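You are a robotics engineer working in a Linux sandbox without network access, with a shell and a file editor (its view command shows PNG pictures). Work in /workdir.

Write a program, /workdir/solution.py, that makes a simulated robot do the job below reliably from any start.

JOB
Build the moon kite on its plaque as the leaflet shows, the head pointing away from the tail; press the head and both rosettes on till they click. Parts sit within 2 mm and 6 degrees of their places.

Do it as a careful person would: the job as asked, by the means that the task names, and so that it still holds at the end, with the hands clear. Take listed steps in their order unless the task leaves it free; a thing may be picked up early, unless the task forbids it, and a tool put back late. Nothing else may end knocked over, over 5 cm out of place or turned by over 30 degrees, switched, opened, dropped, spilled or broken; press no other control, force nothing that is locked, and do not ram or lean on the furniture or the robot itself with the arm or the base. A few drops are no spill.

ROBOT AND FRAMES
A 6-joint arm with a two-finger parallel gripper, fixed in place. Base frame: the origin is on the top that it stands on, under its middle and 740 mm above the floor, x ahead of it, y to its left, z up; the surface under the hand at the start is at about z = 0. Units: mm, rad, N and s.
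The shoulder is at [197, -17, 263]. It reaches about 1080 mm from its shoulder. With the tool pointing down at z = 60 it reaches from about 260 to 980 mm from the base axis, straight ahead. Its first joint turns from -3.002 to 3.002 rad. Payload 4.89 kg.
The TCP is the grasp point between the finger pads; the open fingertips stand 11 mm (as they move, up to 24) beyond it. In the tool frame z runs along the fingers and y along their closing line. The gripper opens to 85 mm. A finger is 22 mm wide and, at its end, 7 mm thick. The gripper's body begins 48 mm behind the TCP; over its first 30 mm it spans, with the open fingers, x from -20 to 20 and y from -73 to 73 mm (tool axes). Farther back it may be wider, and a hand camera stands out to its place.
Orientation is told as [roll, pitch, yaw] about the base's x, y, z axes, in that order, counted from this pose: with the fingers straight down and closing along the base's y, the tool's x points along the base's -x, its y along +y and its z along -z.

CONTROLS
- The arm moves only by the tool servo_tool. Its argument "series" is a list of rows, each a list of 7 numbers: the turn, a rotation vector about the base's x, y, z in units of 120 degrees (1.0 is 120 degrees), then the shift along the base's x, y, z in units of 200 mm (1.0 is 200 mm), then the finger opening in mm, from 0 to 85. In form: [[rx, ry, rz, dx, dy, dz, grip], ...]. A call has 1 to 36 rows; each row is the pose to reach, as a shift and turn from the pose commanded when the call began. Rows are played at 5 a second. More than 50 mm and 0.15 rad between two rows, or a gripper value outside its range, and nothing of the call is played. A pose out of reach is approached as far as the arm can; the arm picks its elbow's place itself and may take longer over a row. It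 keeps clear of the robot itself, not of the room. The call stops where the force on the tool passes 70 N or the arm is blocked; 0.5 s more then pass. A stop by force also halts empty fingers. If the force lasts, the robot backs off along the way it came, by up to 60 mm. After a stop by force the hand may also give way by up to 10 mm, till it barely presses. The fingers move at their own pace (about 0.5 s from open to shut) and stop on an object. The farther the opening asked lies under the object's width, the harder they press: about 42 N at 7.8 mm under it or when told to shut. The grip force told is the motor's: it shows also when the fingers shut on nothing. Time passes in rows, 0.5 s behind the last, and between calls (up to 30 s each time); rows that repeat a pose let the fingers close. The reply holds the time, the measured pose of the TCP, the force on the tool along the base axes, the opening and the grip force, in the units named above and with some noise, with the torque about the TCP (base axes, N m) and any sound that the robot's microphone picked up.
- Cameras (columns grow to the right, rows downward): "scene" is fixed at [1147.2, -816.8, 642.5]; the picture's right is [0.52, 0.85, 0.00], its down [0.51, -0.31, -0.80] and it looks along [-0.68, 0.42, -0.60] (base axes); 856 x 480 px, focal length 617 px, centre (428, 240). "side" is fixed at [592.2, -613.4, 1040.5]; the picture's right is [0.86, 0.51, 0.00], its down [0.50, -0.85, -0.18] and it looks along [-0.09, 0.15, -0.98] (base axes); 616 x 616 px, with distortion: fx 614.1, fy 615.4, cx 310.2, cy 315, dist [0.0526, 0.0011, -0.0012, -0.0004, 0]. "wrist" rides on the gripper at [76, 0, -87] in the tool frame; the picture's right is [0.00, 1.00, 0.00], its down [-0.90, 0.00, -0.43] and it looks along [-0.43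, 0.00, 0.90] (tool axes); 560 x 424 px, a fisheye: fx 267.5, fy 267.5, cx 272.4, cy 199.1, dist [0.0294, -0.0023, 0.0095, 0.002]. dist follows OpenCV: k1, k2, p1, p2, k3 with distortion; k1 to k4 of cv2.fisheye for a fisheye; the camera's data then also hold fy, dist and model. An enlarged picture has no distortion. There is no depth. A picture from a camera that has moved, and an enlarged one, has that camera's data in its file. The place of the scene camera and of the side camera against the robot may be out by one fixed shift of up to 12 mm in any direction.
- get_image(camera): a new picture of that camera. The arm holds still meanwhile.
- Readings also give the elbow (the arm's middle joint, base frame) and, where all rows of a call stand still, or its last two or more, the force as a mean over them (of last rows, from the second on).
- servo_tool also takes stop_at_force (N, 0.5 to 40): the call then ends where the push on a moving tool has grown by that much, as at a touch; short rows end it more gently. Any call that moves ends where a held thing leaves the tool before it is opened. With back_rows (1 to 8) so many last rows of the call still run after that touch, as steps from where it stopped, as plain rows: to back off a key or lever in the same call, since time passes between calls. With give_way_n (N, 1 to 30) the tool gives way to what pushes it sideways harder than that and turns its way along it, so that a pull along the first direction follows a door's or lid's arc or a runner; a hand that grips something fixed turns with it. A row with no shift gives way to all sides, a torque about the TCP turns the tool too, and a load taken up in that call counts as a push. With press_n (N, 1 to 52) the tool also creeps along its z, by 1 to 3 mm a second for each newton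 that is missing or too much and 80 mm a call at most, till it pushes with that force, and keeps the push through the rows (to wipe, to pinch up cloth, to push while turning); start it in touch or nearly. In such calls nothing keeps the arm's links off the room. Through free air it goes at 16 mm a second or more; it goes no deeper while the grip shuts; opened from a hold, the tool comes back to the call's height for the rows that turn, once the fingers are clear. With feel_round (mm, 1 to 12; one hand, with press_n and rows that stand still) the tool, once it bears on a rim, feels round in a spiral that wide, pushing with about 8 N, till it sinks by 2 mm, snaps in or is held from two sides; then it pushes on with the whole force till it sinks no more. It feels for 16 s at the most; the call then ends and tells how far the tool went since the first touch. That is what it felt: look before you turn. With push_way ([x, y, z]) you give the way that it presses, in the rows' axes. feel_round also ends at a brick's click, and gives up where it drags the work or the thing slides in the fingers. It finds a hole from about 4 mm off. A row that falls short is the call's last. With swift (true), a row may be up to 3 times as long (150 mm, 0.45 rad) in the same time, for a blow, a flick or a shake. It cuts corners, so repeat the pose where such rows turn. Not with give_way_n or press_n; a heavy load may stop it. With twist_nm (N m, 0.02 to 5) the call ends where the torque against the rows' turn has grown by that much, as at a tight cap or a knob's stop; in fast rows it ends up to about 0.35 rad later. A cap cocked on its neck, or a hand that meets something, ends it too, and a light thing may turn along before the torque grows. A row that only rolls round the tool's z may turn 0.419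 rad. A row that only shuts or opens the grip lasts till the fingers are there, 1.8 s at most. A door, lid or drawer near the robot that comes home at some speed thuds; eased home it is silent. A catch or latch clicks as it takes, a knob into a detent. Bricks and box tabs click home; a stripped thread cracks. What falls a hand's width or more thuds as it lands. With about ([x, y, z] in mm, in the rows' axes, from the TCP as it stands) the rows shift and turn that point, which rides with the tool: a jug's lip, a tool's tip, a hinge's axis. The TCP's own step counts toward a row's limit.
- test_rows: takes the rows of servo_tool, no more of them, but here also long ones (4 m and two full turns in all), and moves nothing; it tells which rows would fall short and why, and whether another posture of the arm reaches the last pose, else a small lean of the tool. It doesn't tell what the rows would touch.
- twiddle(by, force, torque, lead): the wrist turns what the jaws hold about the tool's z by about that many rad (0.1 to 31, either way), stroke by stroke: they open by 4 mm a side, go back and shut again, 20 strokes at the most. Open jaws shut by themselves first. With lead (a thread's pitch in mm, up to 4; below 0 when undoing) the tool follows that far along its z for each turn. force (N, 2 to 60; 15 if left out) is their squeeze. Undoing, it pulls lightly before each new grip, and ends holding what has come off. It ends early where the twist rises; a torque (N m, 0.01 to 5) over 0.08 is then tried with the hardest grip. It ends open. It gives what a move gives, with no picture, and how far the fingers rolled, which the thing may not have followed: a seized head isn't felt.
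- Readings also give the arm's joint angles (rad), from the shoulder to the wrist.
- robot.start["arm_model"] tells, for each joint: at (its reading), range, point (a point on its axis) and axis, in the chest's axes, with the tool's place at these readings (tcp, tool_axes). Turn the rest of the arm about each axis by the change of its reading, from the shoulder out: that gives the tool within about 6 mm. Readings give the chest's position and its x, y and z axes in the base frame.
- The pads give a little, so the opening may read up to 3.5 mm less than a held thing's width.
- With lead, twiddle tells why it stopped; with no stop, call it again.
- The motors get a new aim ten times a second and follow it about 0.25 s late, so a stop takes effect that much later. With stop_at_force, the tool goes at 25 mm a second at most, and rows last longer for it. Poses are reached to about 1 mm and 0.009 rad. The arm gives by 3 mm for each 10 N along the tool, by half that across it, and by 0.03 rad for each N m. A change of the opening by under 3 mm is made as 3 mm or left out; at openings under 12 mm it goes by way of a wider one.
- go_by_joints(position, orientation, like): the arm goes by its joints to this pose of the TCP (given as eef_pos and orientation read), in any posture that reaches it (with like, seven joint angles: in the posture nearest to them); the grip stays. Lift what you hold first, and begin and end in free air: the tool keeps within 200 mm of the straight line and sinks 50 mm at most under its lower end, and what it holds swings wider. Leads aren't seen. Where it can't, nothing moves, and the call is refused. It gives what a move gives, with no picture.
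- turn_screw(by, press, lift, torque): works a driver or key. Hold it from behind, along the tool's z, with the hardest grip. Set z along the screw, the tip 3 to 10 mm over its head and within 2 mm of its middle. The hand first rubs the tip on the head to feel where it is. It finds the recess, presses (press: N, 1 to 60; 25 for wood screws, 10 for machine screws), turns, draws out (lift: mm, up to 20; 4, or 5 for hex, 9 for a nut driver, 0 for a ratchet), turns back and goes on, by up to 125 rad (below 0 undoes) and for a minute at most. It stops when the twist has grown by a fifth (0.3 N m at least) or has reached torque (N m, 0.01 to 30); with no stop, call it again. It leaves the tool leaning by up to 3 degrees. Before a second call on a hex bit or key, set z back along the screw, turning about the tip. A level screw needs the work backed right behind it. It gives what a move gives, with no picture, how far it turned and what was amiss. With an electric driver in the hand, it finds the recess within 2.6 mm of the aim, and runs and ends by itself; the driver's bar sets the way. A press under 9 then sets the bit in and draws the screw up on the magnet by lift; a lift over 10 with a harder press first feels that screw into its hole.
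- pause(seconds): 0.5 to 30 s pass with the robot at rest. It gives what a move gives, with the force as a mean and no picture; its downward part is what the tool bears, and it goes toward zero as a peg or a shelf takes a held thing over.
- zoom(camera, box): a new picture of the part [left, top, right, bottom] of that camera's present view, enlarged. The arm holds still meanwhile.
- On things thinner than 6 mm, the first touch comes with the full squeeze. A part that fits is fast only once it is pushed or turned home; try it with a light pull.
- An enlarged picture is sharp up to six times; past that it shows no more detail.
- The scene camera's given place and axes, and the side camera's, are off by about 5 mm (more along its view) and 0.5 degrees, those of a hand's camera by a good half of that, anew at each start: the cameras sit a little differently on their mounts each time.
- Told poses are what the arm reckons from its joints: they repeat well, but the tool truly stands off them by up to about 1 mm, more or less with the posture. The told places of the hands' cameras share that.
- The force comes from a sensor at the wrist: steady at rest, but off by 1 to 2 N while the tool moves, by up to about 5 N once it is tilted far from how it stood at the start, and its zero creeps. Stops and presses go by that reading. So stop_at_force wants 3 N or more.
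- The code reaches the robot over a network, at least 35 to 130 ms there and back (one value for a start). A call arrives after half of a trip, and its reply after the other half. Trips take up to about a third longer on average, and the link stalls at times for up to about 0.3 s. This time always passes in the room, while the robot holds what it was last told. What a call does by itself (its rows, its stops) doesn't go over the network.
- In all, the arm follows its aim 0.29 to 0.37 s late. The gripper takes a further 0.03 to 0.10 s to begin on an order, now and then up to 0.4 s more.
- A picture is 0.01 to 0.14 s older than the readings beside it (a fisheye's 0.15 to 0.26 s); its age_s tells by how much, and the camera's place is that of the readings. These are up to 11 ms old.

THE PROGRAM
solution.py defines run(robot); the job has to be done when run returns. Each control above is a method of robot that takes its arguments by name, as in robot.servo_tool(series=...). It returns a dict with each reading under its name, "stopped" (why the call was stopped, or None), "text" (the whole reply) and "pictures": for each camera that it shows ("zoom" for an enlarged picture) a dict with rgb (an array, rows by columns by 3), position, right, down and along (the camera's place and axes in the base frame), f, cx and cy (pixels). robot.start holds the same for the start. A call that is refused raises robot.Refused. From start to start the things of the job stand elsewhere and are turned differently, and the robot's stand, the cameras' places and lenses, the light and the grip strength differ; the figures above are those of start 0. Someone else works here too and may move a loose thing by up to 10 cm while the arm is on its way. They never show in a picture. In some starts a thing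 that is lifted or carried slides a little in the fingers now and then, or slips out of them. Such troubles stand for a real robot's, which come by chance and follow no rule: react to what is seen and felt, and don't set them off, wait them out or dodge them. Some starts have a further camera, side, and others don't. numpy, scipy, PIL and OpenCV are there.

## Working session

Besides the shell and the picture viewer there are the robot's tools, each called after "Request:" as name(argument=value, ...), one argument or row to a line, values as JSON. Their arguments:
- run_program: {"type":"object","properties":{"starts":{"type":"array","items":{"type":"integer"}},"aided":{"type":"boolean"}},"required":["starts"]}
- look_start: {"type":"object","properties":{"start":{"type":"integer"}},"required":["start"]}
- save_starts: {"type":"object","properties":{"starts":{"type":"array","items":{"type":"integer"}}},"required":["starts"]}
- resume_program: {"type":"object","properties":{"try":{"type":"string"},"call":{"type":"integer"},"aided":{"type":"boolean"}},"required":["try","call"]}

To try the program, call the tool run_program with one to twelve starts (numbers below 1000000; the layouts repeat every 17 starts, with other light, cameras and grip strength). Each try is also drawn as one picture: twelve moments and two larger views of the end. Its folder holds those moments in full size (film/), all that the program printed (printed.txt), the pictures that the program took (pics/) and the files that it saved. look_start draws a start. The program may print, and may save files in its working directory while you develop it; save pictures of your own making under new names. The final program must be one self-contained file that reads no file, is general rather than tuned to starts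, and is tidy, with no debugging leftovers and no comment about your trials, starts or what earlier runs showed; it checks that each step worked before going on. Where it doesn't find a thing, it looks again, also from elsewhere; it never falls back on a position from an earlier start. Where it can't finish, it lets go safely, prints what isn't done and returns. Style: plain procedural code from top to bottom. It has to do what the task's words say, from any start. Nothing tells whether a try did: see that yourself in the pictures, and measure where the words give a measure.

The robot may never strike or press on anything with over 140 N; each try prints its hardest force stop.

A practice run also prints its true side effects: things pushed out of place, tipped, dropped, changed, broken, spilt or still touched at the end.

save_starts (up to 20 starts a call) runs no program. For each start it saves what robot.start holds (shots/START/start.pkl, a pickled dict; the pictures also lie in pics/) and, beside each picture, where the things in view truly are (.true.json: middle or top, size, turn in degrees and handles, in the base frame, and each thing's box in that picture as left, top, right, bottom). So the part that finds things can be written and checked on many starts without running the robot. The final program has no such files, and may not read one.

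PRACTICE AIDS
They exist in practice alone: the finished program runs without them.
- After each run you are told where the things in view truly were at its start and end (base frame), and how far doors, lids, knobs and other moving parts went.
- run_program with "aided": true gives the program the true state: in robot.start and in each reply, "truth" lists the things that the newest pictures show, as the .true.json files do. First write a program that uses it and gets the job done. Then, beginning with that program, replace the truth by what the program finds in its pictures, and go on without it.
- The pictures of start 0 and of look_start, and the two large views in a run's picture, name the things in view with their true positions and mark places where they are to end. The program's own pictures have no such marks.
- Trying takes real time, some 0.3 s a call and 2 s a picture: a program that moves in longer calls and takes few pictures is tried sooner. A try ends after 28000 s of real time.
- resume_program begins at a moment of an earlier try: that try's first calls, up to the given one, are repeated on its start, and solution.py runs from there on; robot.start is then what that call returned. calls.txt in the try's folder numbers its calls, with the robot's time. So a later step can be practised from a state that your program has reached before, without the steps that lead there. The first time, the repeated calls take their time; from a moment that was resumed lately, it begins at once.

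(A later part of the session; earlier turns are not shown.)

```bash
cd /workdir; sed -n 420,900p dev/kite.py
```

```text
        offsets = np.arange(-int(reach / step) - 10, int(reach / step) + 11) * step
        rays = point[:, None] + across[:, None] * offsets[None, :, None]
        colours = colours_at(view, project(view, carry(where, rays)))
        slope = np.linalg.norm(gaussian_filter1d(colours, 1.8, axis=1, order=1), axis=2)
        smooth = gaussian_filter1d(colours, 1.0, axis=1)
        inside = painted(smooth, line["inside"], 0.55)
        outside = painted(smooth, line["outside"], 0.55) if line["outside"] else ~inside
        if line["side"] and line["outside"] != "any":
            outside &= smooth.max(2) > (0.15 if line["outside"] else 0.3)
        gap = int(np.clip(1.0 / step, 2, 5))
        fits = np.roll(inside, gap, axis=1) & np.roll(outside, -gap, axis=1) & (np.abs(offsets) <= reach + step)
        peak = (slope >= np.roll(slope, 1, axis=1)) & (slope >= np.roll(slope, -1, axis=1)) & (slope > 0.015)
        merit = slope * (fits & peak) * (1 - 0.3 * np.abs(offsets) / (reach + step))
        rows = np.flatnonzero(merit.max(1) > 0)
        at = merit[rows].argmax(1)
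        left, top, right = (slope[rows, at + d] for d in (-1, 0, 1))
        offset = offsets[at] + step * 0.5 * (left - right) / (left - 2 * top + right - 1e-9)
        seen = point[rows] + across[rows] * offset[:, None]
        points.append(point[rows])
        planes.append(unit(np.cross(tangent[rows], eye - seen)) @ where[:3, :3].T)
    return np.vstack(points), np.vstack(planes), sought


def solve(jacobian, misses, strayed, spread, scale):
    """The step that best cancels the misses (mm), with little weight on outliers."""
    step = np.zeros(len(spread))
    for _ in range(8):
        weights = 1 / (1 + ((misses + jacobian @ step) / scale) ** 2) / 0.3 ** 2
        normal = jacobian.T @ (jacobian * weights[:, None]) + np.diag(spread ** -2.0)
        step = -np.linalg.solve(normal, jacobian.T @ (weights * misses) + strayed / spread ** 2)
    return step


def fit(view, thing, guess, spread, reach=4.0):
    """Fits a thing's edges to the view: its pose, and the share of its edges that were seen there."""
    where, eye = guess, view["pose"][:3, 3]
    for within in (reach, reach, reach / 2, reach / 4 + 0.3, 0.8, 0.6):
        points, planes, sought = find_edges(view, thing, where, within)
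        misses = ((carry(where, points) - eye) * planes).sum(1)
        local = planes @ where[:3, :3]
        step = solve(np.c_[local, np.cross(points, local)], misses, untwist(between(guess, where)), spread, within / 4)
        where = where @ twist(step)
    close = 0.2 + 0.4 * np.linalg.norm(eye - where[:3, 3]) / view["f"]
    count = (np.abs(((carry(where, points) - eye) * planes).sum(1)) < close).sum()
    return where, count / max(sought, 100)


def calibrate(job, views):
    """Fits the error of the hand camera's mount and the plaque's pose to views from several sides."""
    spread = np.r_[[3.0] * 3, [0.007] * 3, 20, 20, 0.2]
    job["plaque"] = levelled(job["plaque"], 0)
    for within in (9, 7, 5, 3, 2, 1.2, 0.8, 0.8):
        rows, misses = [], []
        for view in views:
            view["pose"] = view["told"] @ job["mount_error"]
            points, planes, _ = find_edges(view, job["kite"], job["plaque"], within)
            rays = carry(job["plaque"], points) - view["pose"][:3, 3]
            in_camera, in_plaque = planes @ view["pose"][:3, :3], planes @ job["plaque"][:3, :3]
            rows.append(np.c_[-in_camera, -np.cross(rays @ view["pose"][:3, :3], in_camera),
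                              in_plaque[:, :2], np.cross(points, in_plaque)[:, 2]])
            misses.append((rays * planes).sum(1))
        strayed = np.r_[untwist(job["mount_error"]), 0, 0, 0]
        step = solve(np.vstack(rows), np.concatenate(misses), strayed, spread, within / 4)
        job["mount_error"] = job["mount_error"] @ twist(step[:6])
        job["plaque"] = job["plaque"] @ pose((step[6], step[7], 0), step[8])
    return all((np.abs(miss) < 0.5).sum() > 120 for miss in misses)


def leaflet_points(x, y, yaw, across, up):
    """Points of the leaning sheet whose foot has its middle at x, y."""
    back = up * np.cos(LEAFLET_LEAN)
    return np.stack(np.broadcast_arrays(x + across * np.cos(yaw) - back * np.sin(yaw),
                                        y + across * np.sin(yaw) + back * np.cos(yaw), up * np.sin(LEAFLET_LEAN)), -1)


def find_leaflet(views, plaque):
    """The pose of the leaflet's sheet (x across, y up along it), found by its pictures; or None."""
    middles = np.array(LEAFLET_PICTURES, float)
    inner = [(-24, -16), (24, -20), (-22, 20), (26, 14)]
    outer = [(-46, 0), (46, 0), (-10, -40), (10, -42)]
    marks = np.vstack([middles + offset for offset in inner + outer])
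    signs = np.repeat([1.0] * len(inner) + [-1.0] * len(outer), len(middles))
    inks = []
    for view in views:
        ink = (np.ptp(view["rgb"], axis=2) > 0.15 * view["rgb"].max(2)) & (view["rgb"].max(2) > 0.2)
        inks.append(ink.astype(np.float32))

    def best_of(places, blur):
        points = leaflet_points(*places.T[:, :, None], *marks.T)
        score = 0
        for view, ink in zip(views, inks):
            pixels = project(view, points)
            score = score + map_coordinates(cv2.GaussianBlur(ink, (0, 0), blur), [pixels[..., 1], pixels[..., 0]], order=1)
        score = score @ signs / (len(views) * len(marks) / 2)
        return score.max(), places[score.argmax()]

    coarse = []
    for yaw in np.radians(np.arange(0, 360, 5)):
        across, away = (grid.ravel() for grid in np.meshgrid(np.arange(-200, 201, 16), np.arange(125, 330, 14)))
        feet = carry(pose(plaque[:3, 3], yaw), np.c_[across, away, 0 * away])
        coarse.append(best_of(np.c_[feet[:, :2], np.full(len(feet), yaw)], 3.0))
    score, place = max(coarse, key=lambda item: item[0])
    lattice = np.stack(np.meshgrid(*[np.arange(-4, 5)] * 3), -1).reshape(-1, 3)
    for steps in ((4, 4, 0.02), (1.5, 1.5, 0.006)):
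        score, place = best_of(place + lattice * steps, 2.5)
    return pose((place[0], place[1], 0), place[2], roll=LEAFLET_LEAN) if score > 0.12 else None


# ---------------------------------------------------------------- the arm

def fingertip(opening):
    """How far the fingertips stand beyond the TCP."""
    return float(np.interp(opening, [0, 16, 28, 40, 55, 70, 85], [24.0, 24.4, 23.9, 22.6, 20.2, 16.4, 11.2]))


def heading(hand):
    """The first joint's angle for this pose of the hand."""
    x, y, _ = carry(hand, HAND_LENGTH * UP) - FIRST_AXIS
    return np.arctan2(y, x) - np.arcsin(min(WRIST_OFFSET / np.hypot(x, y), 1.0))


def arm_balls(hand):
    """Centres and radii of balls that fill the arm at this pose, and how far it is from its limits."""
    turn = heading(hand)
    ahead, left = np.array([np.cos(turn), np.sin(turn), 0]), np.array([-np.sin(turn), np.cos(turn), 0])
    wrist = carry(hand, HAND_LENGTH * UP)
    knuckle = wrist - WRIST_LINK * unit(np.cross(left, hand[:3, 2]))
    out, up = (knuckle - FIRST_AXIS) @ ahead, knuckle[2] - FIRST_AXIS[2]
    span = np.hypot(out, up)
    slack = min(span - 150, UPPER_ARM + FOREARM - 8 - span, knuckle[2] - 120, 200 * (3.0 - abs(wrap(turn - yaw_of(hand)))))
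    bend = np.arccos(np.clip((UPPER_ARM ** 2 + span ** 2 - FOREARM ** 2) / (2 * UPPER_ARM * span), -1, 1))
    rise = np.arctan2(up, out) + bend
    elbow = FIRST_AXIS + UPPER_ARM * (np.cos(rise) * ahead + np.sin(rise) * UP)
    around = np.radians(np.arange(0, 360, 20))[:, None]
    links = [(FIRST_AXIS + 190 * left + 54 * (np.cos(around) * ahead + np.sin(around) * UP), 15),
             (np.linspace(FIRST_AXIS, elbow, 18) + 138 * left, 56),
             (FIRST_AXIS + np.outer([100, 120, 140], left), 70),
             (np.linspace(elbow, knuckle - WRIST_OFFSET * left, 12), 50),
             (np.linspace(knuckle - (WRIST_OFFSET + 20) * left, knuckle, 6), 50),
             (np.linspace(knuckle + 0.2 * (knuckle - wrist), wrist, 6), 50),
             (np.linspace(carry(hand, 90 * UP), carry(hand, (HAND_LENGTH + 20) * UP), 7), 48),
             (carry(hand, [(0, 0, 0), (0, 30, 10), (0, -30, 10), (0, 50, 55), (0, -50, 55)]), 28),
             (carry(hand, [(-78, 0, 100)]), 32)]
    return np.vstack([centres for centres, _ in links]), np.concatenate([[r] * len(c) for c, r in links]), slack


def gap_to_box(centres, radii, frame, low, high):
    local = carry(np.linalg.inv(frame), centres)
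    return (np.linalg.norm(local - np.clip(local, low, high), axis=1) - radii).min()


def clearance(job, hand, kite=False):
    """How far the arm at this pose is from the leaflet and from its own limits; if asked, from the kite too."""
    centres, radii, gap = arm_balls(hand)
    if job["leaflet"] is not None:
        width, height = LEAFLET_SIZE
        gap = min(gap, gap_to_box(centres, radii + job["margin"], job["leaflet"], (-width / 2, 0, 0), (width / 2, height, 0)))
    if kite:
        gap = min(gap, gap_to_box(centres, radii, job["plaque"], (-105, -105, 0), (105, 105, 35)))
    return gap


def path(start, goal, hold, stride):
    """Poses along which what the hand holds goes straight, turning the way that the last joint allows."""
    hold = np.eye(4) if hold is None else hold
    first, last = (np.r_[frame[:3, 3], tilt_of(frame), yaw_of(frame)] for frame in (start @ hold, goal @ hold))
    turn = np.diff([heading(hand) + wrap(yaw_of(hand) - heading(hand)) for hand in (start, goal)])[0]
    change = last - first
    change[6] = turn + wrap(change[6] - turn)
    rows = int(np.ceil(max(np.linalg.norm(change[:3]) / stride, np.linalg.norm(change[3:]) / 0.12, 1)))
    strides = np.r_[0.5, np.ones(rows - 1), 0.5] if rows > 2 else np.ones(rows)
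    way = first + np.outer(np.cumsum(strides) / strides.sum(), change)
    return [twist(values[:6]) @ pose(yaw=values[6]) @ np.linalg.inv(hold) for values in way]


def route_clearance(job, stations, hold):
    hands = [hand for start, goal in zip(stations, stations[1:]) for hand in path(start, goal, hold, 40)]
    return min(clearance(job, hand) for hand in hands)


def measured(reply):
    roll, pitch, yaw = reply["orientation"]
    return pose(reply["eef_pos"], yaw, pitch, roll)


def play(job, poses, openings=None, **options):
    """Plays poses as one call, and keeps track of the commanded pose and of what was heard."""
    origin, rows = job["hand"], []
    for hand, opening in zip(poses, openings or [job["opening"]] * len(poses)):
        turn = Rotation.from_matrix(hand[:3, :3] @ origin[:3, :3].T).as_rotvec()
        rows.append([float(value) for value in (*turn / np.radians(120), *(hand - origin)[:3, 3] / 200, opening)])
    reply = job["reply"] = job["robot"].servo_tool(series=rows, **options)
    job["clicked"] |= any(sound in str(reply.get("heard")) for sound in ("snap", "click"))
    job["hand"] = poses[-1]
    astray = untwist(between(poses[-1], measured(reply)))
    free = np.linalg.norm(reply["ft_force"]) < 3
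    if reply["stopped"] or (free and np.linalg.norm(astray[:3]) > 4):
        job["hand"], job["readings"] = measured(reply), 1
    elif free and len(poses) > 2 and np.allclose(poses[-1], poses[-3]):
        job["readings"] += 1
        job["hand"] = poses[-1] @ twist(astray / job["readings"])
    return reply


def move(job, goal, stride=45.0, settle=0, **options):
    """Moves straight to goal, easing in and out. False if the arm was stopped on its way.

    A blocked arm goes back, and keeps farther from the leaflet from then on."""
    start = job["hand"]
    poses = path(start, goal, job["hold"], stride) + [goal] * settle
    while poses:
        count = 36 if len(poses) <= 22 + settle else 20
        stopped = play(job, poses[:count], **options)["stopped"]
        if stopped and "blocked" in stopped:
            play(job, path(job["hand"], start, job["hold"], 20)[:6])
            job["margin"] += 12
            if job["margin"] > 30:
                raise Trouble("the arm is blocked")
        if stopped:
            return False
        poses = poses[count:]
    return True


def set_fingers(job, opening):
    """Opens the fingers, or shuts them gently step by step. Gives their width."""
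    opening = float(np.clip(opening, 0, 85))
    openings = list(np.arange(job["opening"] - 4, max(opening + 6, 12), -4)) + [opening] * 3
    job["opening"] = opening
    return play(job, [job["hand"]] * len(openings), openings)["grip_width"]


def at_height(hand, z):
    return raised(hand, z - hand[2, 3])


def travel(job, goal, settle=2):
    """Takes the hand to goal: straight if that is clear, or else by way of the plaque or over the leaflet."""
    start, low = job["hand"], CARRY_Z + 30
    first, last = (at_height(hand, max(hand[2, 3], low)) for hand in (start, goal))
    routes = [[first, last]]
    if job["plaque"] is not None:
        routes.append([first] + [over_plaque(job, max(low, hand[2, 3]), yaw_of(hand)) for hand in (first, last)] + [last])
    routes.append([first] + [at_height(hand, max(hand[2, 3], SURVEY_Z)) for hand in (first, last)] + [last])
    enough = min(15, clearance(job, first) - 1, clearance(job, last) - 1)
    route = max(routes, key=lambda stations: min(enough, route_clearance(job, stations, job["hold"])))
    for station in route:
        if not any(np.allclose(station, other, atol=0.01) for other in (job["hand"], goal)) and not move(job, station):
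            return False
    return move(job, goal, settle=settle)


def over_plaque(job, z, yaw=None):
    """The upright hand over the plaque's middle, turned as little as the joints allow."""
    hand = pose((*job["plaque"][:2, 3], z))
    turn = np.clip(wrap((yaw_of(job["hand"]) if yaw is None else yaw) - heading(hand)), -2.8, 2.8)
    return hand @ pose(yaw=heading(hand) + turn)


# ---------------------------------------------------------------- looking round

def survey(job, centre):
    """Looks all round from high over centre, and through the fixed cameras."""
    views = []
    for turn in sorted((-1.3, 0.7, 2.5), key=lambda turn: turn * np.sign(wrap(heading(job["hand"]) - yaw_of(job["hand"])))):
        hand = pose((centre[0], centre[1], SURVEY_Z))
        travel(job, hand @ pose(yaw=heading(hand) + turn))
        views.append(take(job, "wrist"))
    job["survey"] = views + [take(job, camera) for camera in job["fixed_cameras"]]
    job["emptied"] = []


def lookouts():
    """Places from which the hand camera sees all that the arm can reach."""
    return [FIRST_AXIS[:2] + 560 * np.array([np.cos(turn), np.sin(turn)]) for turn in (-0.6, -1.2, 0.0, 0.7)]


def measure_plaque(job):
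    """Measures the plaque from three sides, calibrating the hand camera on it. False if it is not there."""
    high = look_at(job, job["kite"], job["plaque"], 80)
    score, guess = match(high, job["kite"], job["plaque"][:2, 3], 0, 130)
    if score < 0.45:
        return False
    job["plaque"] = fit(high, job["kite"], guess, ON_TABLE, 6)[0]
    job["leaflet"] = find_leaflet(job["survey"][:3], job["plaque"])
    views = [high]
    for side in (1.0, -1.0):
        yaw = heading(job["hand"]) + side * np.sign(wrap(yaw_of(high["hand"]) - heading(job["hand"])))
        travel(job, over_plaque(job, 150, yaw) @ pose((0, 45 * side, 0)))
        views.append(look_at(job, job["kite"], job["plaque"], 10))
    if not calibrate(job, views):
        job["mount_error"] = np.eye(4)
        return False
    for view in job["survey"][:3]:
        view["pose"] = view["told"] @ job["mount_error"]
    job["leaflet"] = find_leaflet(job["survey"][:3], job["plaque"])
    return True


def find_plaque(job):
    """Looks for the plaque through the fixed cameras, then from the lookouts, and measures it."""
    move(job, at_height(job["hand"], max(SURVEY_Z, job["hand"][2, 3])))
    job["survey"] = [take(job, camera) for camera in job["fixed_cameras"]]
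    for lookout in [None] + lookouts():
        if lookout is not None:
            survey(job, lookout)
        found = [hit for view in job["survey"] for hit in spot(view, job["kite"], 0, FIRST_AXIS, 1000) if hit[0] > 0.4]
        if found:
            job["plaque"] = max(found, key=lambda hit: hit[0])[1]
            survey(job, job["plaque"][:2, 3])
            if measure_plaque(job):
                return
    raise Trouble("the plaque was not found")


def support(view, thing, where):
    """How many edge points are seen at this pose, along or across the thing, whichever are fewer."""
    facing = np.abs(find_edges(view, thing, where, 0.6)[1] @ where[:3, :3])
    return min((facing[:, 0] > facing[:, 1]).sum(), (facing[:, 0] < facing[:, 1]).sum())


def track_plaque(job, search=False):
    """Measures the plaque from where the hand is; with search, also if it has been moved. False if it is not seen."""
    view, kite, guess = take(job, "wrist"), job["kite"], levelled(job["plaque"], 0)
    fits = [fit(view, kite, guess, ON_TABLE, 3)[0]]
    if search:
        guess = match(view, kite, guess[:2, 3], 0, 130, yaw_of(guess) + np.radians(np.arange(-46, 47, 2)))[1]
        fits.append(fit(view, kite, guess, ON_TABLE, 7)[0])
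    where = max(fits, key=lambda each: support(view, kite, each))
    if support(view, kite, where) < (75 if job["done"] else 45):
        return False
    job["plaque"] = where
    return True


def locate_plaque(job):
    """Measures the plaque from well above it."""
    for z in (150, 210, 270, SURVEY_Z):
        travel(job, over_plaque(job, z), settle=3)
        if track_plaque(job, search=True):
            return
    raise Trouble("the plaque was lost from sight")


def is_taken(job, view, part, where):
    """Whether a match shows a picture on the leaflet or a part that is already on the kite."""
    eye, point = view["pose"][:3, 3], where[:3, 3]
    if job["leaflet"] is not None:
        near, far = carry(np.linalg.inv(job["leaflet"]), [eye, point])
        across, up, _ = near + (far - near) * near[2] / (near[2] - far[2])
        if near[2] * far[2] < 0 and abs(across) < LEAFLET_SIZE[0] / 2 and 0 < up < LEAFLET_SIZE[1]:
            return True
    placed = [(job["plaque"] @ other["seat"])[:3, 3] for other in job["done"] if other["name"] == part["name"]]
    return any(np.linalg.norm(np.cross(place - eye, unit(point - eye))) < 15 for place in placed)


def sightings(job, part):
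    """Where two or more views of the last survey show this part, the surest place first."""
    z = part["height"] + (0 if part["clicks"] else RACK_Z)
    found = [(score * (1.0 if "hand" in view else 0.7), where) for view in job["survey"]
             for score, where in spot(view, part, z, job["plaque"][:2, 3], 650)
             if score > 0.22 and not is_taken(job, view, part, where)]
    found.sort(key=lambda hit: -hit[0])
    emptied = [where for name, where in job["emptied"] if name == part["name"]]
    places = []
    while found:
        first = found[0][1]
        scores = [score for score, where in found if apart(where, first) < 25]
        if len(scores) > 1 and all(apart(first, other) > 20 for other in emptied):
            places.append((sum(scores), first))
        found = [(score, where) for score, where in found if apart(where, first) >= 25]
    return [where for _, where in sorted(places, key=lambda place: -place[0])]


def face_up(view, part, where):
    """Whether the part's print shows at this pose."""
    points, _, sought = find_edges(view, {"edges": part["edges"][:1]}, where, 0.6)
    return len(points) > 0.3 * sought


def measure_part(job, view, part, near, half):
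    """The pose of a loose part within half of near, in a view from close by; None if it is not there face up."""
    best = (None, 0.45)
    for z in np.r_[near[2, 3], part["height"] + np.array([0, 18, 30, 42])]:
        for score, guess in spot(view, part, z, near[:2, 3], half + np.abs(part["outline"]).max()):
            if score > 0.3 and not is_taken(job, view, part, guess):
                where, share = fit(view, part, guess, ANY_WAY, 3 if part["clicks"] else 6)
                if face_up(view, part, where):
                    best = max(best, (where, share - apart(where, near) / 1000), key=lambda item: item[1])
        if best[1] > 0.6:
            break
    return best[0]


# ---------------------------------------------------------------- picking up

def room_round(views, centre, half, z, ground, own=None, speck=3):
    """A function that gives the distance of points from all that is not the ground's paint, or within the own points."""
    grid = plan_grid(centre, half, z, 1.0)
    clutter = np.ones(grid.shape[:2], bool)
    for view in views:
        pixels = project(view, grid)
        colours = cv2.GaussianBlur(colours_at(view, pixels), (0, 0), 1.0)
        clutter &= ~painted(colours, ground, 0.5)
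        if own is not None:
            mask = np.zeros(view["rgb"].shape[:2], np.float32)
            cv2.fillConvexPoly(mask, cv2.convexHull(project(view, own).astype(np.int32)), 1.0)
            clutter &= colours_at({"rgb": mask}, pixels) == 0
    clutter = cv2.morphologyEx(clutter.astype(np.uint8), cv2.MORPH_OPEN, np.ones((speck, speck), np.uint8))
    distance = cv2.distanceTransform(1 - clutter, cv2.DIST_L2, 5)

    def room(points):
        return map_coordinates(distance, (points[:, :2] - centre[:2] + half).T[::-1], order=1, mode="nearest")
    return room


def room_for_fingers(view, outline, where, height):
    """The room round a part with this outline and height, on the table or on the plaque's board."""
    own = np.vstack([np.c_[1.15 * outline, np.full(len(outline), z)] for z in (1, -height)])
    ground = "walnut" if where[2, 3] > height + 12 else "grey"
    return room_round([view], where[:2, 3], 60, where[2, 3] - height / 2, ground, carry(where, own))


def crowding(room, hand, width):
    """A cost for what is in the way of the open fingers."""
    across = width / 2 + np.array([1, 6, 11, 15])
    x, y = np.meshgrid(np.linspace(-11, 11, 7), np.r_[across, -across])
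    gaps = room(carry(hand, np.c_[x.ravel(), y.ravel(), np.full(x.size, -fingertip(width))]))
    return 2 * max(0, 8 - gaps.min()) + 100 * (gaps < 1).mean()


def grip_pose(part, where, grip, lean):
    """The hand's pose for a grip on the part at where, with this lean about the closing line."""
    x, y, turn, width = grip
    corner = 10 * abs(np.sin(lean))
    depth = min(11.0 if part["clicks"] else 6.5 + corner, where[2, 3] - 0.8)
    return where @ pose((x, y, 0), turn, lean) @ pose((0, 0, fingertip(width) - (depth - corner) / np.cos(lean)))


def seat_pose(job, part, where):
    """Where the part is to end; one that fits several ways round is turned from where as little as may be."""
    return turned_like(part, job["plaque"] @ part["seat"], where)


def carry_route(job, part, where, place):
    """Poses that take a part over a place, high enough to pass the pegs; wide turns are made over the plaque."""
    z = CARRY_Z + part["height"]
    stations = [at_height(where, max(z, where[2, 3])), at_height(place, z)]
    if abs(wrap(yaw_of(place) - yaw_of(where))) > 0.5:
        stations[1:1] = [pose((*job["plaque"][:2, 3], z), yaw_of(each)) for each in (where, place)]
    return stations


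def plan_grip(job, part, where, room=None):
    """The grip and lean that keep the arm in reach and clear of things, from here to the kite; or None."""
    plans = []
    for grip in part["grips"]:
        for lean in np.radians([0, -8, 8, -15, 15] + ([-22, 22, -30, 30] if part["clicks"] else [])):
            hand = grip_pose(part, where, grip, lean)
            cost = 40 * abs(lean) + 2 * abs(wrap(yaw_of(hand) - heading(hand) - 0.3)) + 0.7 * grip[3]
            plans.append((cost + (crowding(room, hand, grip[3]) if room else 0), grip, lean, hand))
    place = seat_pose(job, part, where)
    route = carry_route(job, part, where, place) + [place]
    best = (np.inf, None)
    for cost, grip, lean, hand in sorted(plans, key=lambda plan: plan[0]):
        gap = min(clearance(job, hand), clearance(job, raised(hand, 70))) if cost < best[0] else -1
        if gap > 5 and cost + 2 * max(0, 18 - gap) < best[0]:
            hold = between(hand, where)
            gap = min(gap, route_clearance(job, [each @ np.linalg.inv(hold) for each in route], hold))
            if gap > 5:
                best = min(best, (cost + 2 * max(0, 18 - gap), (grip, lean)), key=lambda item: item[0])
    return best[1]


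def examine(job, part, where):
    """Looks for the part near where, from ever closer. Gives its pose and the grip for it, or None."""
    room = None
    for close in (False, True, True, True, True):
        plan = plan_grip(job, part, where, room)
        if plan is None:
            return None
```

```bash
cd /workdir; sed -n 900,1371p dev/kite.py
```

```text
            return None
        hand = grip_pose(part, where, *plan)
        job["opening"] = plan[0][3] + (10 if part["clicks"] else 14) if close else 85.0
        if not close or apart(hand, job["hand"]) > 25 or abs(wrap(yaw_of(hand) - yaw_of(job["hand"]))) > 0.3:
            travel(job, raised(hand, max(32 if close else 70, CARRY_Z + 30 - hand[2, 3])))
        if close:
            move(job, raised(hand, 32), settle=3)
        for margin in (12 if close else 45, 110):
            view = look_at(job, part, where, margin)
            seen = measure_part(job, view, part, where, margin + 10)
            if seen is not None:
                break
        else:
            return None
        seen = turned_like(part, levelled(seen, seen[2, 3]) if seen[2, 2] > np.cos(0.04) else seen, where)
        shift, where = untwist(between(where, seen)), seen
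        if close and np.linalg.norm(shift[:3]) < 6 and np.linalg.norm(shift[3:]) < 0.15:
            return where, plan
        if part["clicks"]:
            room = room_for_fingers(view, part["outline"], where, part["height"])
    return None


def grasp(job, part, where, plan):
    """Grips the part. False if the fingers missed it."""
    width, hand = plan[0][3], grip_pose(part, where, *plan)
    move(job, hand @ pose((0, 0, 16)))
    if not move(job, hand, stride=4, stop_at_force=5):
        if job["hand"][2, 3] - hand[2, 3] > 3:
            move(job, raised(job["hand"], 50))
            return False
        move(job, raised(job["hand"], fingertip(width) - fingertip(job["opening"]) + 0.5))
    if abs(set_fingers(job, width - 12) - width) > 4:
        set_fingers(job, width + 10)
        move(job, raised(job["hand"], 50))
        return False
    job["hold"] = between(measured(job["reply"]), where)
    return True


def take_up(job, part, where):
    """Grips and lifts the part, if it lies face up near where. Gives where it lay, or None."""
    for _ in range(2):
        found = examine(job, part, where)
        if found is None:
            break
        where, plan = found
        if grasp(job, part, where, plan):
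            move(job, raised(job["hand"], max(CARRY_Z + part["height"] - where[2, 3], 25)), stride=15)
            job["emptied"].append((part["name"], where))
            return where
    return None


def fetch(job, part, hints):
    """Finds the part, first at the hinted places, and lifts it. Gives where it lay."""
    for centre in [None, job["plaque"][:2, 3], job["plaque"][:2, 3]] + lookouts():
        if centre is not None:
            survey(job, centre)
        places = sightings(job, part)[:3] + hints if centre is not None else hints + sightings(job, part)[:3]
        for where in places:
            lay = take_up(job, part, where)
            if lay is not None:
                return lay
        for where in places if part["clicks"] and centre is not None else []:
            where = put_right(job, part, where)
            lay = None if where is None else take_up(job, part, where)
            if lay is not None:
                return lay
    raise Trouble(f"the {part['name']} was not found, or could not be gripped")


# ---------------------------------------------------------------- righting a small part that has fallen

def relief(job):
    """A function that gives the height of the plaque, and of what is on it, under points."""
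    heights = np.max([top * filled([outline], 401, 1.0) for top, outline in job["kite"]["solids"]], axis=0)

    def height(points):
        return map_coordinates(heights, carry(np.linalg.inv(job["plaque"]), points)[:, 1::-1].T + 200, order=0)
    return height


def camera_over(job, point):
    """Takes the hand camera straight over a point, with the hand turned as little as may be."""
    hands = [pose((point[0], point[1], 130), yaw_of(job["hand"]) + turn) @ pose(job["mount"][:3, 3] * [-1, -1, 0])
             for turn in np.radians([0, 45, -45, 90, -90, 135, -135, 180])]
    travel(job, max(hands, key=lambda hand: min(clearance(job, hand), 20)))


def look_down(job, part, near):
    """The part's outline as seen from straight above, however it lies: the view, its middle and the outline; or None."""
    paint, middle = part["pattern"][0][0], near[:3, 3]
    for half in (130, 40):
        camera_over(job, middle)
        z = relief(job)(middle[None])[0] + part["height"]
        view = take(job, "wrist") if half > 40 else look_at(job, part, pose((middle[0], middle[1], z)), 25)
        found = [points for points, area in patches(view, paint, z, middle, half, 0.7, 0.6)
                 if 0.4 < area / area_of(part["outline"]) < 1.8 and not is_taken(job, view, part, pose(points.mean(0)))]
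        if not found:
            return None
        points = min(found, key=lambda each: np.linalg.norm(each.mean(0) - middle))
        middle = points.mean(0)
    return view, pose(middle), (points - middle)[:, :2]


def shows_print(view, where):
    return any(patches(view, "yellow", where[2, 3], where[:2, 3], 30, 0.7))


def pinches(where, points):
    """The ways to pinch a patch of points between opposite sides: a frame at the fingertips, and the width."""
    found = []
    for turn in np.radians(np.arange(0, 360, 6)):
        x, y = (points @ pose(yaw=turn)[:2, :2]).T
        sides = [x[np.abs(y - end) < 1.2] for end in (y.min(), y.max())]
        first, last = max(side.min() for side in sides), min(side.max() for side in sides)
        if first < last:
            found.append((where @ pose(yaw=turn) @ pose(((first + last) / 2, (y.min() + y.max()) / 2, 0)), np.ptp(y)))
    return found


def plan_pinch(job, room, ways, lean, lowest, missed):
    """Of these ways to pinch, the one that goes deepest, has most room and is unlike the missed ones.

    Gives the hand's pose, the width and the opening; or None."""
    height, plans = relief(job), []
    for (frame, width), aside, gap in itertools.product(ways, (0, -3, 3, -6, 6), (6, 2.5)):
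        tips = frame @ pose((aside, 0, 0))
        x, y = np.meshgrid(np.linspace(-12, 12, 11), np.linspace(-1, 1, 25) * (width / 2 + gap + 8))
        floor = height(carry(tips, np.c_[x.ravel(), y.ravel(), np.zeros(x.size)])).max()
        hand = at_height(tips, floor + lowest) @ pose(pitch=lean) @ pose((0, 0, fingertip(width)))
        cost = 8 * floor + 2 * abs(aside) - 4 * gap + 0.3 * width + crowding(room, hand, width)
        cost += sum(100 for other in missed if abs(np.sin(yaw_of(hand) - yaw_of(other))) < 0.4)
        plans.append((cost + abs(wrap(yaw_of(hand) - heading(hand))), hand, width, width + 2 * gap))
    for _, hand, width, opening in sorted(plans, key=lambda plan: plan[0]):
        if min(clearance(job, hand), clearance(job, raised(hand, 70))) > 8:
            return hand, width, opening
    return None


def pinch(job, hand, width, opening):
    """Pinches what lies between the fingers at this pose, or as deep as they get, and lifts it. False if they missed."""
    job["opening"] = opening
    travel(job, raised(hand, 60))
    move(job, hand @ pose((0, 0, 25)), settle=2)
    if not move(job, hand, stride=4, stop_at_force=4):
        move(job, raised(job["hand"], 2))
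    if abs(set_fingers(job, min(width, 24) - 14) - width) < 8 and holding(job):
        job["hold"] = pose((0, 0, -fingertip(width)))
    else:
        set_fingers(job, opening)
    move(job, at_height(job["hand"], CARRY_Z + 45), stride=15)
    return job["hold"] is not None


def way_to_lean(job, place, tilt):
    """How the hand is best turned to be tilted over a place: the arm's clearance and the turned frame."""
    frames = [pose(place[:3, 3], heading(place) + turn) for turn in np.radians([0, -45, 45, -90, 90, -135, 135])]
    gaps = [min(60, clearance(job, raised(frame, 40)), clearance(job, frame @ tilt @ pose((0, 0, 40)), kite=True))
            for frame in frames]
    return max(gaps), frames[np.argmax(gaps)]


def bare_place(job):
    """A place on the bare table beside the plaque where the hand has room to lean."""
    room = room_round(job["survey"][:3], job["plaque"][:2, 3], 400, 0, "grey", speck=9)
    points = plan_grid(job["plaque"][:2, 3], 280, 0, 20).reshape(-1, 3)
    points = points[room(points) > 60]
    if job["leaflet"] is not None:
        points = points[carry(np.linalg.inv(job["leaflet"]), points)[:, 2] > 120]
    costs = np.linalg.norm(points - job["plaque"][:3, 3], axis=1) / 4 - np.minimum(room(points), 100)
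    for gap, point in itertools.product((20, 8), points[np.argsort(costs)]):
        place = pose(point, heading(pose(point)))
        if all(way_to_lean(job, place, tilt)[0] > gap for tilt in (pose(pitch=STROKE[1]), pose(roll=ROLL))):
            if route_clearance(job, [over_plaque(job, 110, yaw_of(place)), raised(place, 110)], None) > 5:
                return place
    raise Trouble("no bare place was found on the table")


def lay_down(job, place, tilt):
    """Carries what is pinched to a place, tilts it, lowers it till it touches and lets go. Gives where it was left."""
    place = way_to_lean(job, place, tilt)[1]
    for frame in (at_height(place, held(job)[2, 3]), raised(place, 40), raised(place, 40) @ tilt):
        if holding(job):
            move(job, hand_for(job, frame), stride=25)
    if holding(job) and move(job, hand_for(job, raised(place, -2) @ tilt), stride=4, stop_at_force=4):
        raise Trouble("the table was not felt")
    left, job["hold"] = held(job), None
    move(job, raised(job["hand"], 1))
    set_fingers(job, job["reply"]["grip_width"] + 8)
    move(job, job["hand"] @ pose((0, 0, 35)), stride=8)
    move(job, raised(job["hand"], 60))
    return left


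def printed_side(job, part, frame):
    """The way that the print faces of a part that lies on its side across this frame's y."""
    hands = [raised(frame, 80) @ pose(yaw=turn) for turn in (-np.pi / 2, np.pi / 2)]
    travel(job, max(hands, key=lambda hand: clearance(job, hand)))
    view = look_at(job, part, frame, 20)
    return (view["pose"] - frame)[:3, 3] * (1 if shows_print(view, frame) else -1)


def put_right(job, part, near):
    """Takes a small part that has fallen to a bare place and turns it face up there. Gives where it is, or None.

    One that lies face down is tipped on its side; one on its side is tipped on its back."""
    place, missed = bare_place(job), []
    for _ in range(7):
        seen = look_down(job, part, near)
        if seen is None:
            return None
        view, near, points = seen
        ways, lean, lowest, tilt = pinches(near, points), 0.0, 1.5, pose()
        widths = [width for _, width in ways]
        if apart(near, place) < 45 and min(widths) < 20:
            ways, lowest, tilt = [way for way in ways if way[1] < min(widths) + 1.5], 14.0, pose(roll=ROLL)
            facing = printed_side(job, part, ways[0][0])
            ways = [way for way in ways if way[0][:3, 1] @ facing > 0]
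        elif apart(near, place) < 45:
            if shows_print(view, near):
                return near
            ways, lowest, tilt = [way for way in ways if way[1] > max(widths) - 1.5], 6.5, pose(pitch=STROKE[1])
            lean = STROKE[0]
        plan = plan_pinch(job, room_for_fingers(view, points, near, part["height"]), ways, lean, lowest, missed)
        if plan is None:
            return None
        if pinch(job, *plan):
            near, missed = lay_down(job, place, tilt), []
        else:
            missed.append(plan[0])
    return None


# ---------------------------------------------------------------- putting on

def holding(job):
    return job["reply"]["grip_width"] > job["opening"] + 2.5


def push(job):
    return job["reply"]["ft_force"][2]


def held(job):
    return job["hand"] @ job["hold"]


def hand_for(job, where):
    """The hand's pose that brings the held part to this pose."""
    return where @ np.linalg.inv(job["hold"])


def see_in_hand(job, part):
    """Measures the held part, which may have slid. False if it is not seen."""
    view, hold = look_at(job, part, held(job), 8), job["hold"]
    where, share = fit(view, part, view["hand"] @ hold, ANY_WAY, 3)
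    for tilt in (0, 0.15, -0.15, 0.3, -0.3):
        if share > 0.5:
            break
        guess = view["hand"] @ pose(hold[:3, 3], pitch=tilt) @ pose(-hold[:3, 3]) @ hold
        yaws = yaw_of(guess) + np.radians(np.arange(-30, 31, 2))
        level = turned_like(part, match(view, part, guess[:2, 3], guess[2, 3], 20, yaws)[1], guess)
        guess = level @ between(levelled(guess, guess[2, 3]), guess)
        where, share = max((where, share), fit(view, part, guess, ANY_WAY, 6), key=lambda item: item[1])
    if share > 0.35:
        job["hold"] = between(view["hand"], where)
    return share > 0.35


def off_seat(job, part, where=None):
    """The shift and turn from its place of the part at where, or else in the hand."""
    where = measured(job["reply"]) @ job["hold"] if where is None else where
    return untwist(between(seat_pose(job, part, where), where))


def carry_to(job, part, place):
    """Carries the held part over a place. False if it slipped out."""
    for station in carry_route(job, part, held(job), place):
        if holding(job) and not np.allclose(station, held(job), atol=0.02):
            move(job, hand_for(job, station), stride=25)
    return holding(job)


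def line_up(job, part):
    """Brings the held part just over its pegs. False if that failed."""
    hover = part["peg"] + 4 + part["height"] - part["seat"][2, 3]
    located = False
    for _ in range(6):
        error = off_seat(job, part)
        if np.linalg.norm(error[:2]) > 8 or abs(error[5]) > 0.1:
            if not carry_to(job, part, seat_pose(job, part, held(job))):
                return False
        move(job, hand_for(job, raised(seat_pose(job, part, held(job)), hover)), stride=10, settle=3)
        if not holding(job):
            return False
        if not track_plaque(job) and not located:
            locate_plaque(job)
            located = True
            continue
        if not see_in_hand(job, part):
            return False
        error = off_seat(job, part)
        if np.linalg.norm(error[:2]) < 2 and np.linalg.norm(error[3:]) < 0.04:
            return True
    return False


def let_go(job):
    job["hold"] = None
    set_fingers(job, job["reply"]["grip_width"] + 12)
    move(job, raised(job["hand"], 30), stride=15)


def set_down(job, part, place):
    """Lays the held part down where it was taken from."""
    if carry_to(job, part, place):
        move(job, hand_for(job, place), stride=5, stop_at_force=4)
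    let_go(job)


def press(job, limit, floor):
    """Pushes down ever harder till a click, the force's limit or the hand's lowest height, then eases off.

    False if nothing bore the push."""
    for _ in range(14):
        if job["clicked"] or push(job) > limit - 2 or job["reply"]["eef_pos"][2] < floor:
            break
        if not move(job, raised(job["hand"], -np.clip(0.3 * (limit - push(job)), 0.8, 2.5)), stride=1.3, settle=2):
            break
    borne = push(job) > 8
    move(job, at_height(job["hand"], job["reply"]["eef_pos"][2]), stride=4, settle=1)
    return borne


def press_held(job, part, error):
    """Presses the held part on its peg. False if it has not gone far enough on to be let go."""
    if abs(error[5]) > 0.02 and not job["clicked"]:
        move(job, hand_for(job, held(job) @ pose(yaw=-error[5])), settle=2)
    borne = press(job, 28, job["reply"]["eef_pos"][2] - error[2] - 1.5)
    return job["clicked"] or (borne and see_in_hand(job, part) and off_seat(job, part)[2] < 7)


def put_on(job, part):
    """Lets the held part down on its pegs and lets go; one that clicks is pressed. False if that failed."""
    for nudge in [(0, 0), (0, 0), (0.8, 0), (-0.8, 0), (0, 0.8), (0, -0.8)]:
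        if not line_up(job, part):
            return False
        goal = pose((*nudge, 0)) @ hand_for(job, seat_pose(job, part, held(job)))
        start = at_height(goal, job["hand"][2, 3])
        move(job, start, settle=1)
        job["clicked"] = False
        move(job, raised(goal, -0.5), stride=2.5, settle=2, stop_at_force=8)
        if not holding(job):
            return False
        on = job["clicked"] and part["clicks"]
        if not on and see_in_hand(job, part):
            error = off_seat(job, part)
            if np.linalg.norm(error[:2]) < 2 and np.linalg.norm(error[3:]) < 0.1:
                on = press_held(job, part, error) if part["clicks"] else error[2] < 4.5
        if on:
            let_go(job)
            return True
        move(job, start, stride=5)
    return False


def inspect(job, part):
    """Looks at the part's place from above. Gives the pose of the part there, or None."""
    job["opening"] = 85.0
    for again in (False, True):
        above = (job["plaque"] @ part["seat"])[:3, 3] + 75 * UP
        travel(job, pose(above, yaw_of(over_plaque(job, 0))), settle=3)
        if track_plaque(job) or again:
            break
        locate_plaque(job)
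    place = job["plaque"] @ part["seat"]
    where, share = fit(look_at(job, part, place, 10), part, place, ANY_WAY, 4)
    return where if share > 0.35 else None


def in_place(job, part, where, high=2.2, turn=0.08):
    if where is None:
        return False
    error = off_seat(job, part, where)
    return np.linalg.norm(error[:2]) < 3 and error[2] < high and np.linalg.norm(error[3:5]) < 0.09 and abs(error[5]) < turn


def press_home(job, part):
    """Presses on the part with the tips of the shut fingers."""
    hand = pose((job["plaque"] @ part["seat"])[:3, 3] + fingertip(0) * UP, yaw_of(job["hand"]))
    job["opening"] = 0.0
    move(job, raised(hand, 16), settle=4)
    move(job, hand, stride=3, stop_at_force=8)
    press(job, 56, hand[2, 3] - 3)
    move(job, raised(job["hand"], 25), stride=15)


def straighten(job, part, where):
    """Turns a part that is fast on its peg to its proper heading."""
    place = job["plaque"] @ part["seat"]
    where = pose(place[:3, 3], yaw_of(where))
    plan = plan_grip(job, part, where)
    if plan is not None:
        job["opening"] = plan[0][3] + 10
        travel(job, raised(grip_pose(part, where, *plan), 32))
        if grasp(job, part, where, plan):
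            move(job, hand_for(job, place), settle=3)
            let_go(job)


def make_fast(job, part, where):
    """Presses a part that stands on its peg till it clicks, and turns it straight. Gives its pose, or None."""
    for _ in range(2):
        if not job["clicked"] and in_place(job, part, where, high=8, turn=0.6):
            press_home(job, part)
            where = inspect(job, part)
    for _ in range(3):
        if in_place(job, part, where, turn=0.6) and not in_place(job, part, where):
            straighten(job, part, where)
            where = inspect(job, part)
    return where


def do_step(job, part):
    """Fetches a part and puts it on, anew if it is dropped or does not sit right."""
    hints = []
    for _ in range(TRIES):
        lay = fetch(job, part, hints)
        try:
            on = put_on(job, part)
        except (Trouble, job["robot"].Refused):
            set_down(job, part, lay)
            raise
        if on:
            where = make_fast(job, part, inspect(job, part)) if part["clicks"] else inspect(job, part)
            if in_place(job, part, where):
                return
            if part["clicks"] and job["clicked"]:
                print(f"The {part['name']} clicked, but was not seen to sit right.")
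                return
            hints = [job["plaque"] @ part["seat"] if where is None else where]
        elif holding(job):
            set_down(job, part, lay)
            hints = [lay]
        else:
            hints = [levelled(held(job), min(held(job)[2, 3], 30))]
            job["hold"] = None
    raise Trouble(f"the {part['name']} did not go on")


def run(robot):
    hand, parts = measured(robot.start), make_parts()
    job = {"robot": robot, "reply": robot.start, "hand": hand, "readings": 5, "opening": 85.0, "hold": None,
           "mount": between(hand, camera_pose(robot.start["pictures"]["wrist"])), "mount_error": np.eye(4),
           "fixed_cameras": [camera for camera in robot.start["pictures"] if camera != "wrist"], "white": {},
           "kite": make_plaque(), "plaque": None, "leaflet": None, "margin": 0.0, "survey": [], "done": [],
           "emptied": [], "clicked": False}
    try:
        find_plaque(job)
        for part in parts:
            do_step(job, part)
            job["done"].append(part)
            job["kite"] = with_part(job["kite"], part)
        print("The kite is built.")
    except (Trouble, robot.Refused) as trouble:
        print(f"Stopped: {trouble}. Not on the kite:", ", ".join(part["name"] for part in parts[len(job["done"]):]))
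    if job["hold"] is not None:
        move(job, at_height(job["hand"], fingertip(0)), stride=5, stop_at_force=4)
        let_go(job)
    move(job, at_height(job["hand"], max(job["hand"][2, 3], 200)))
```

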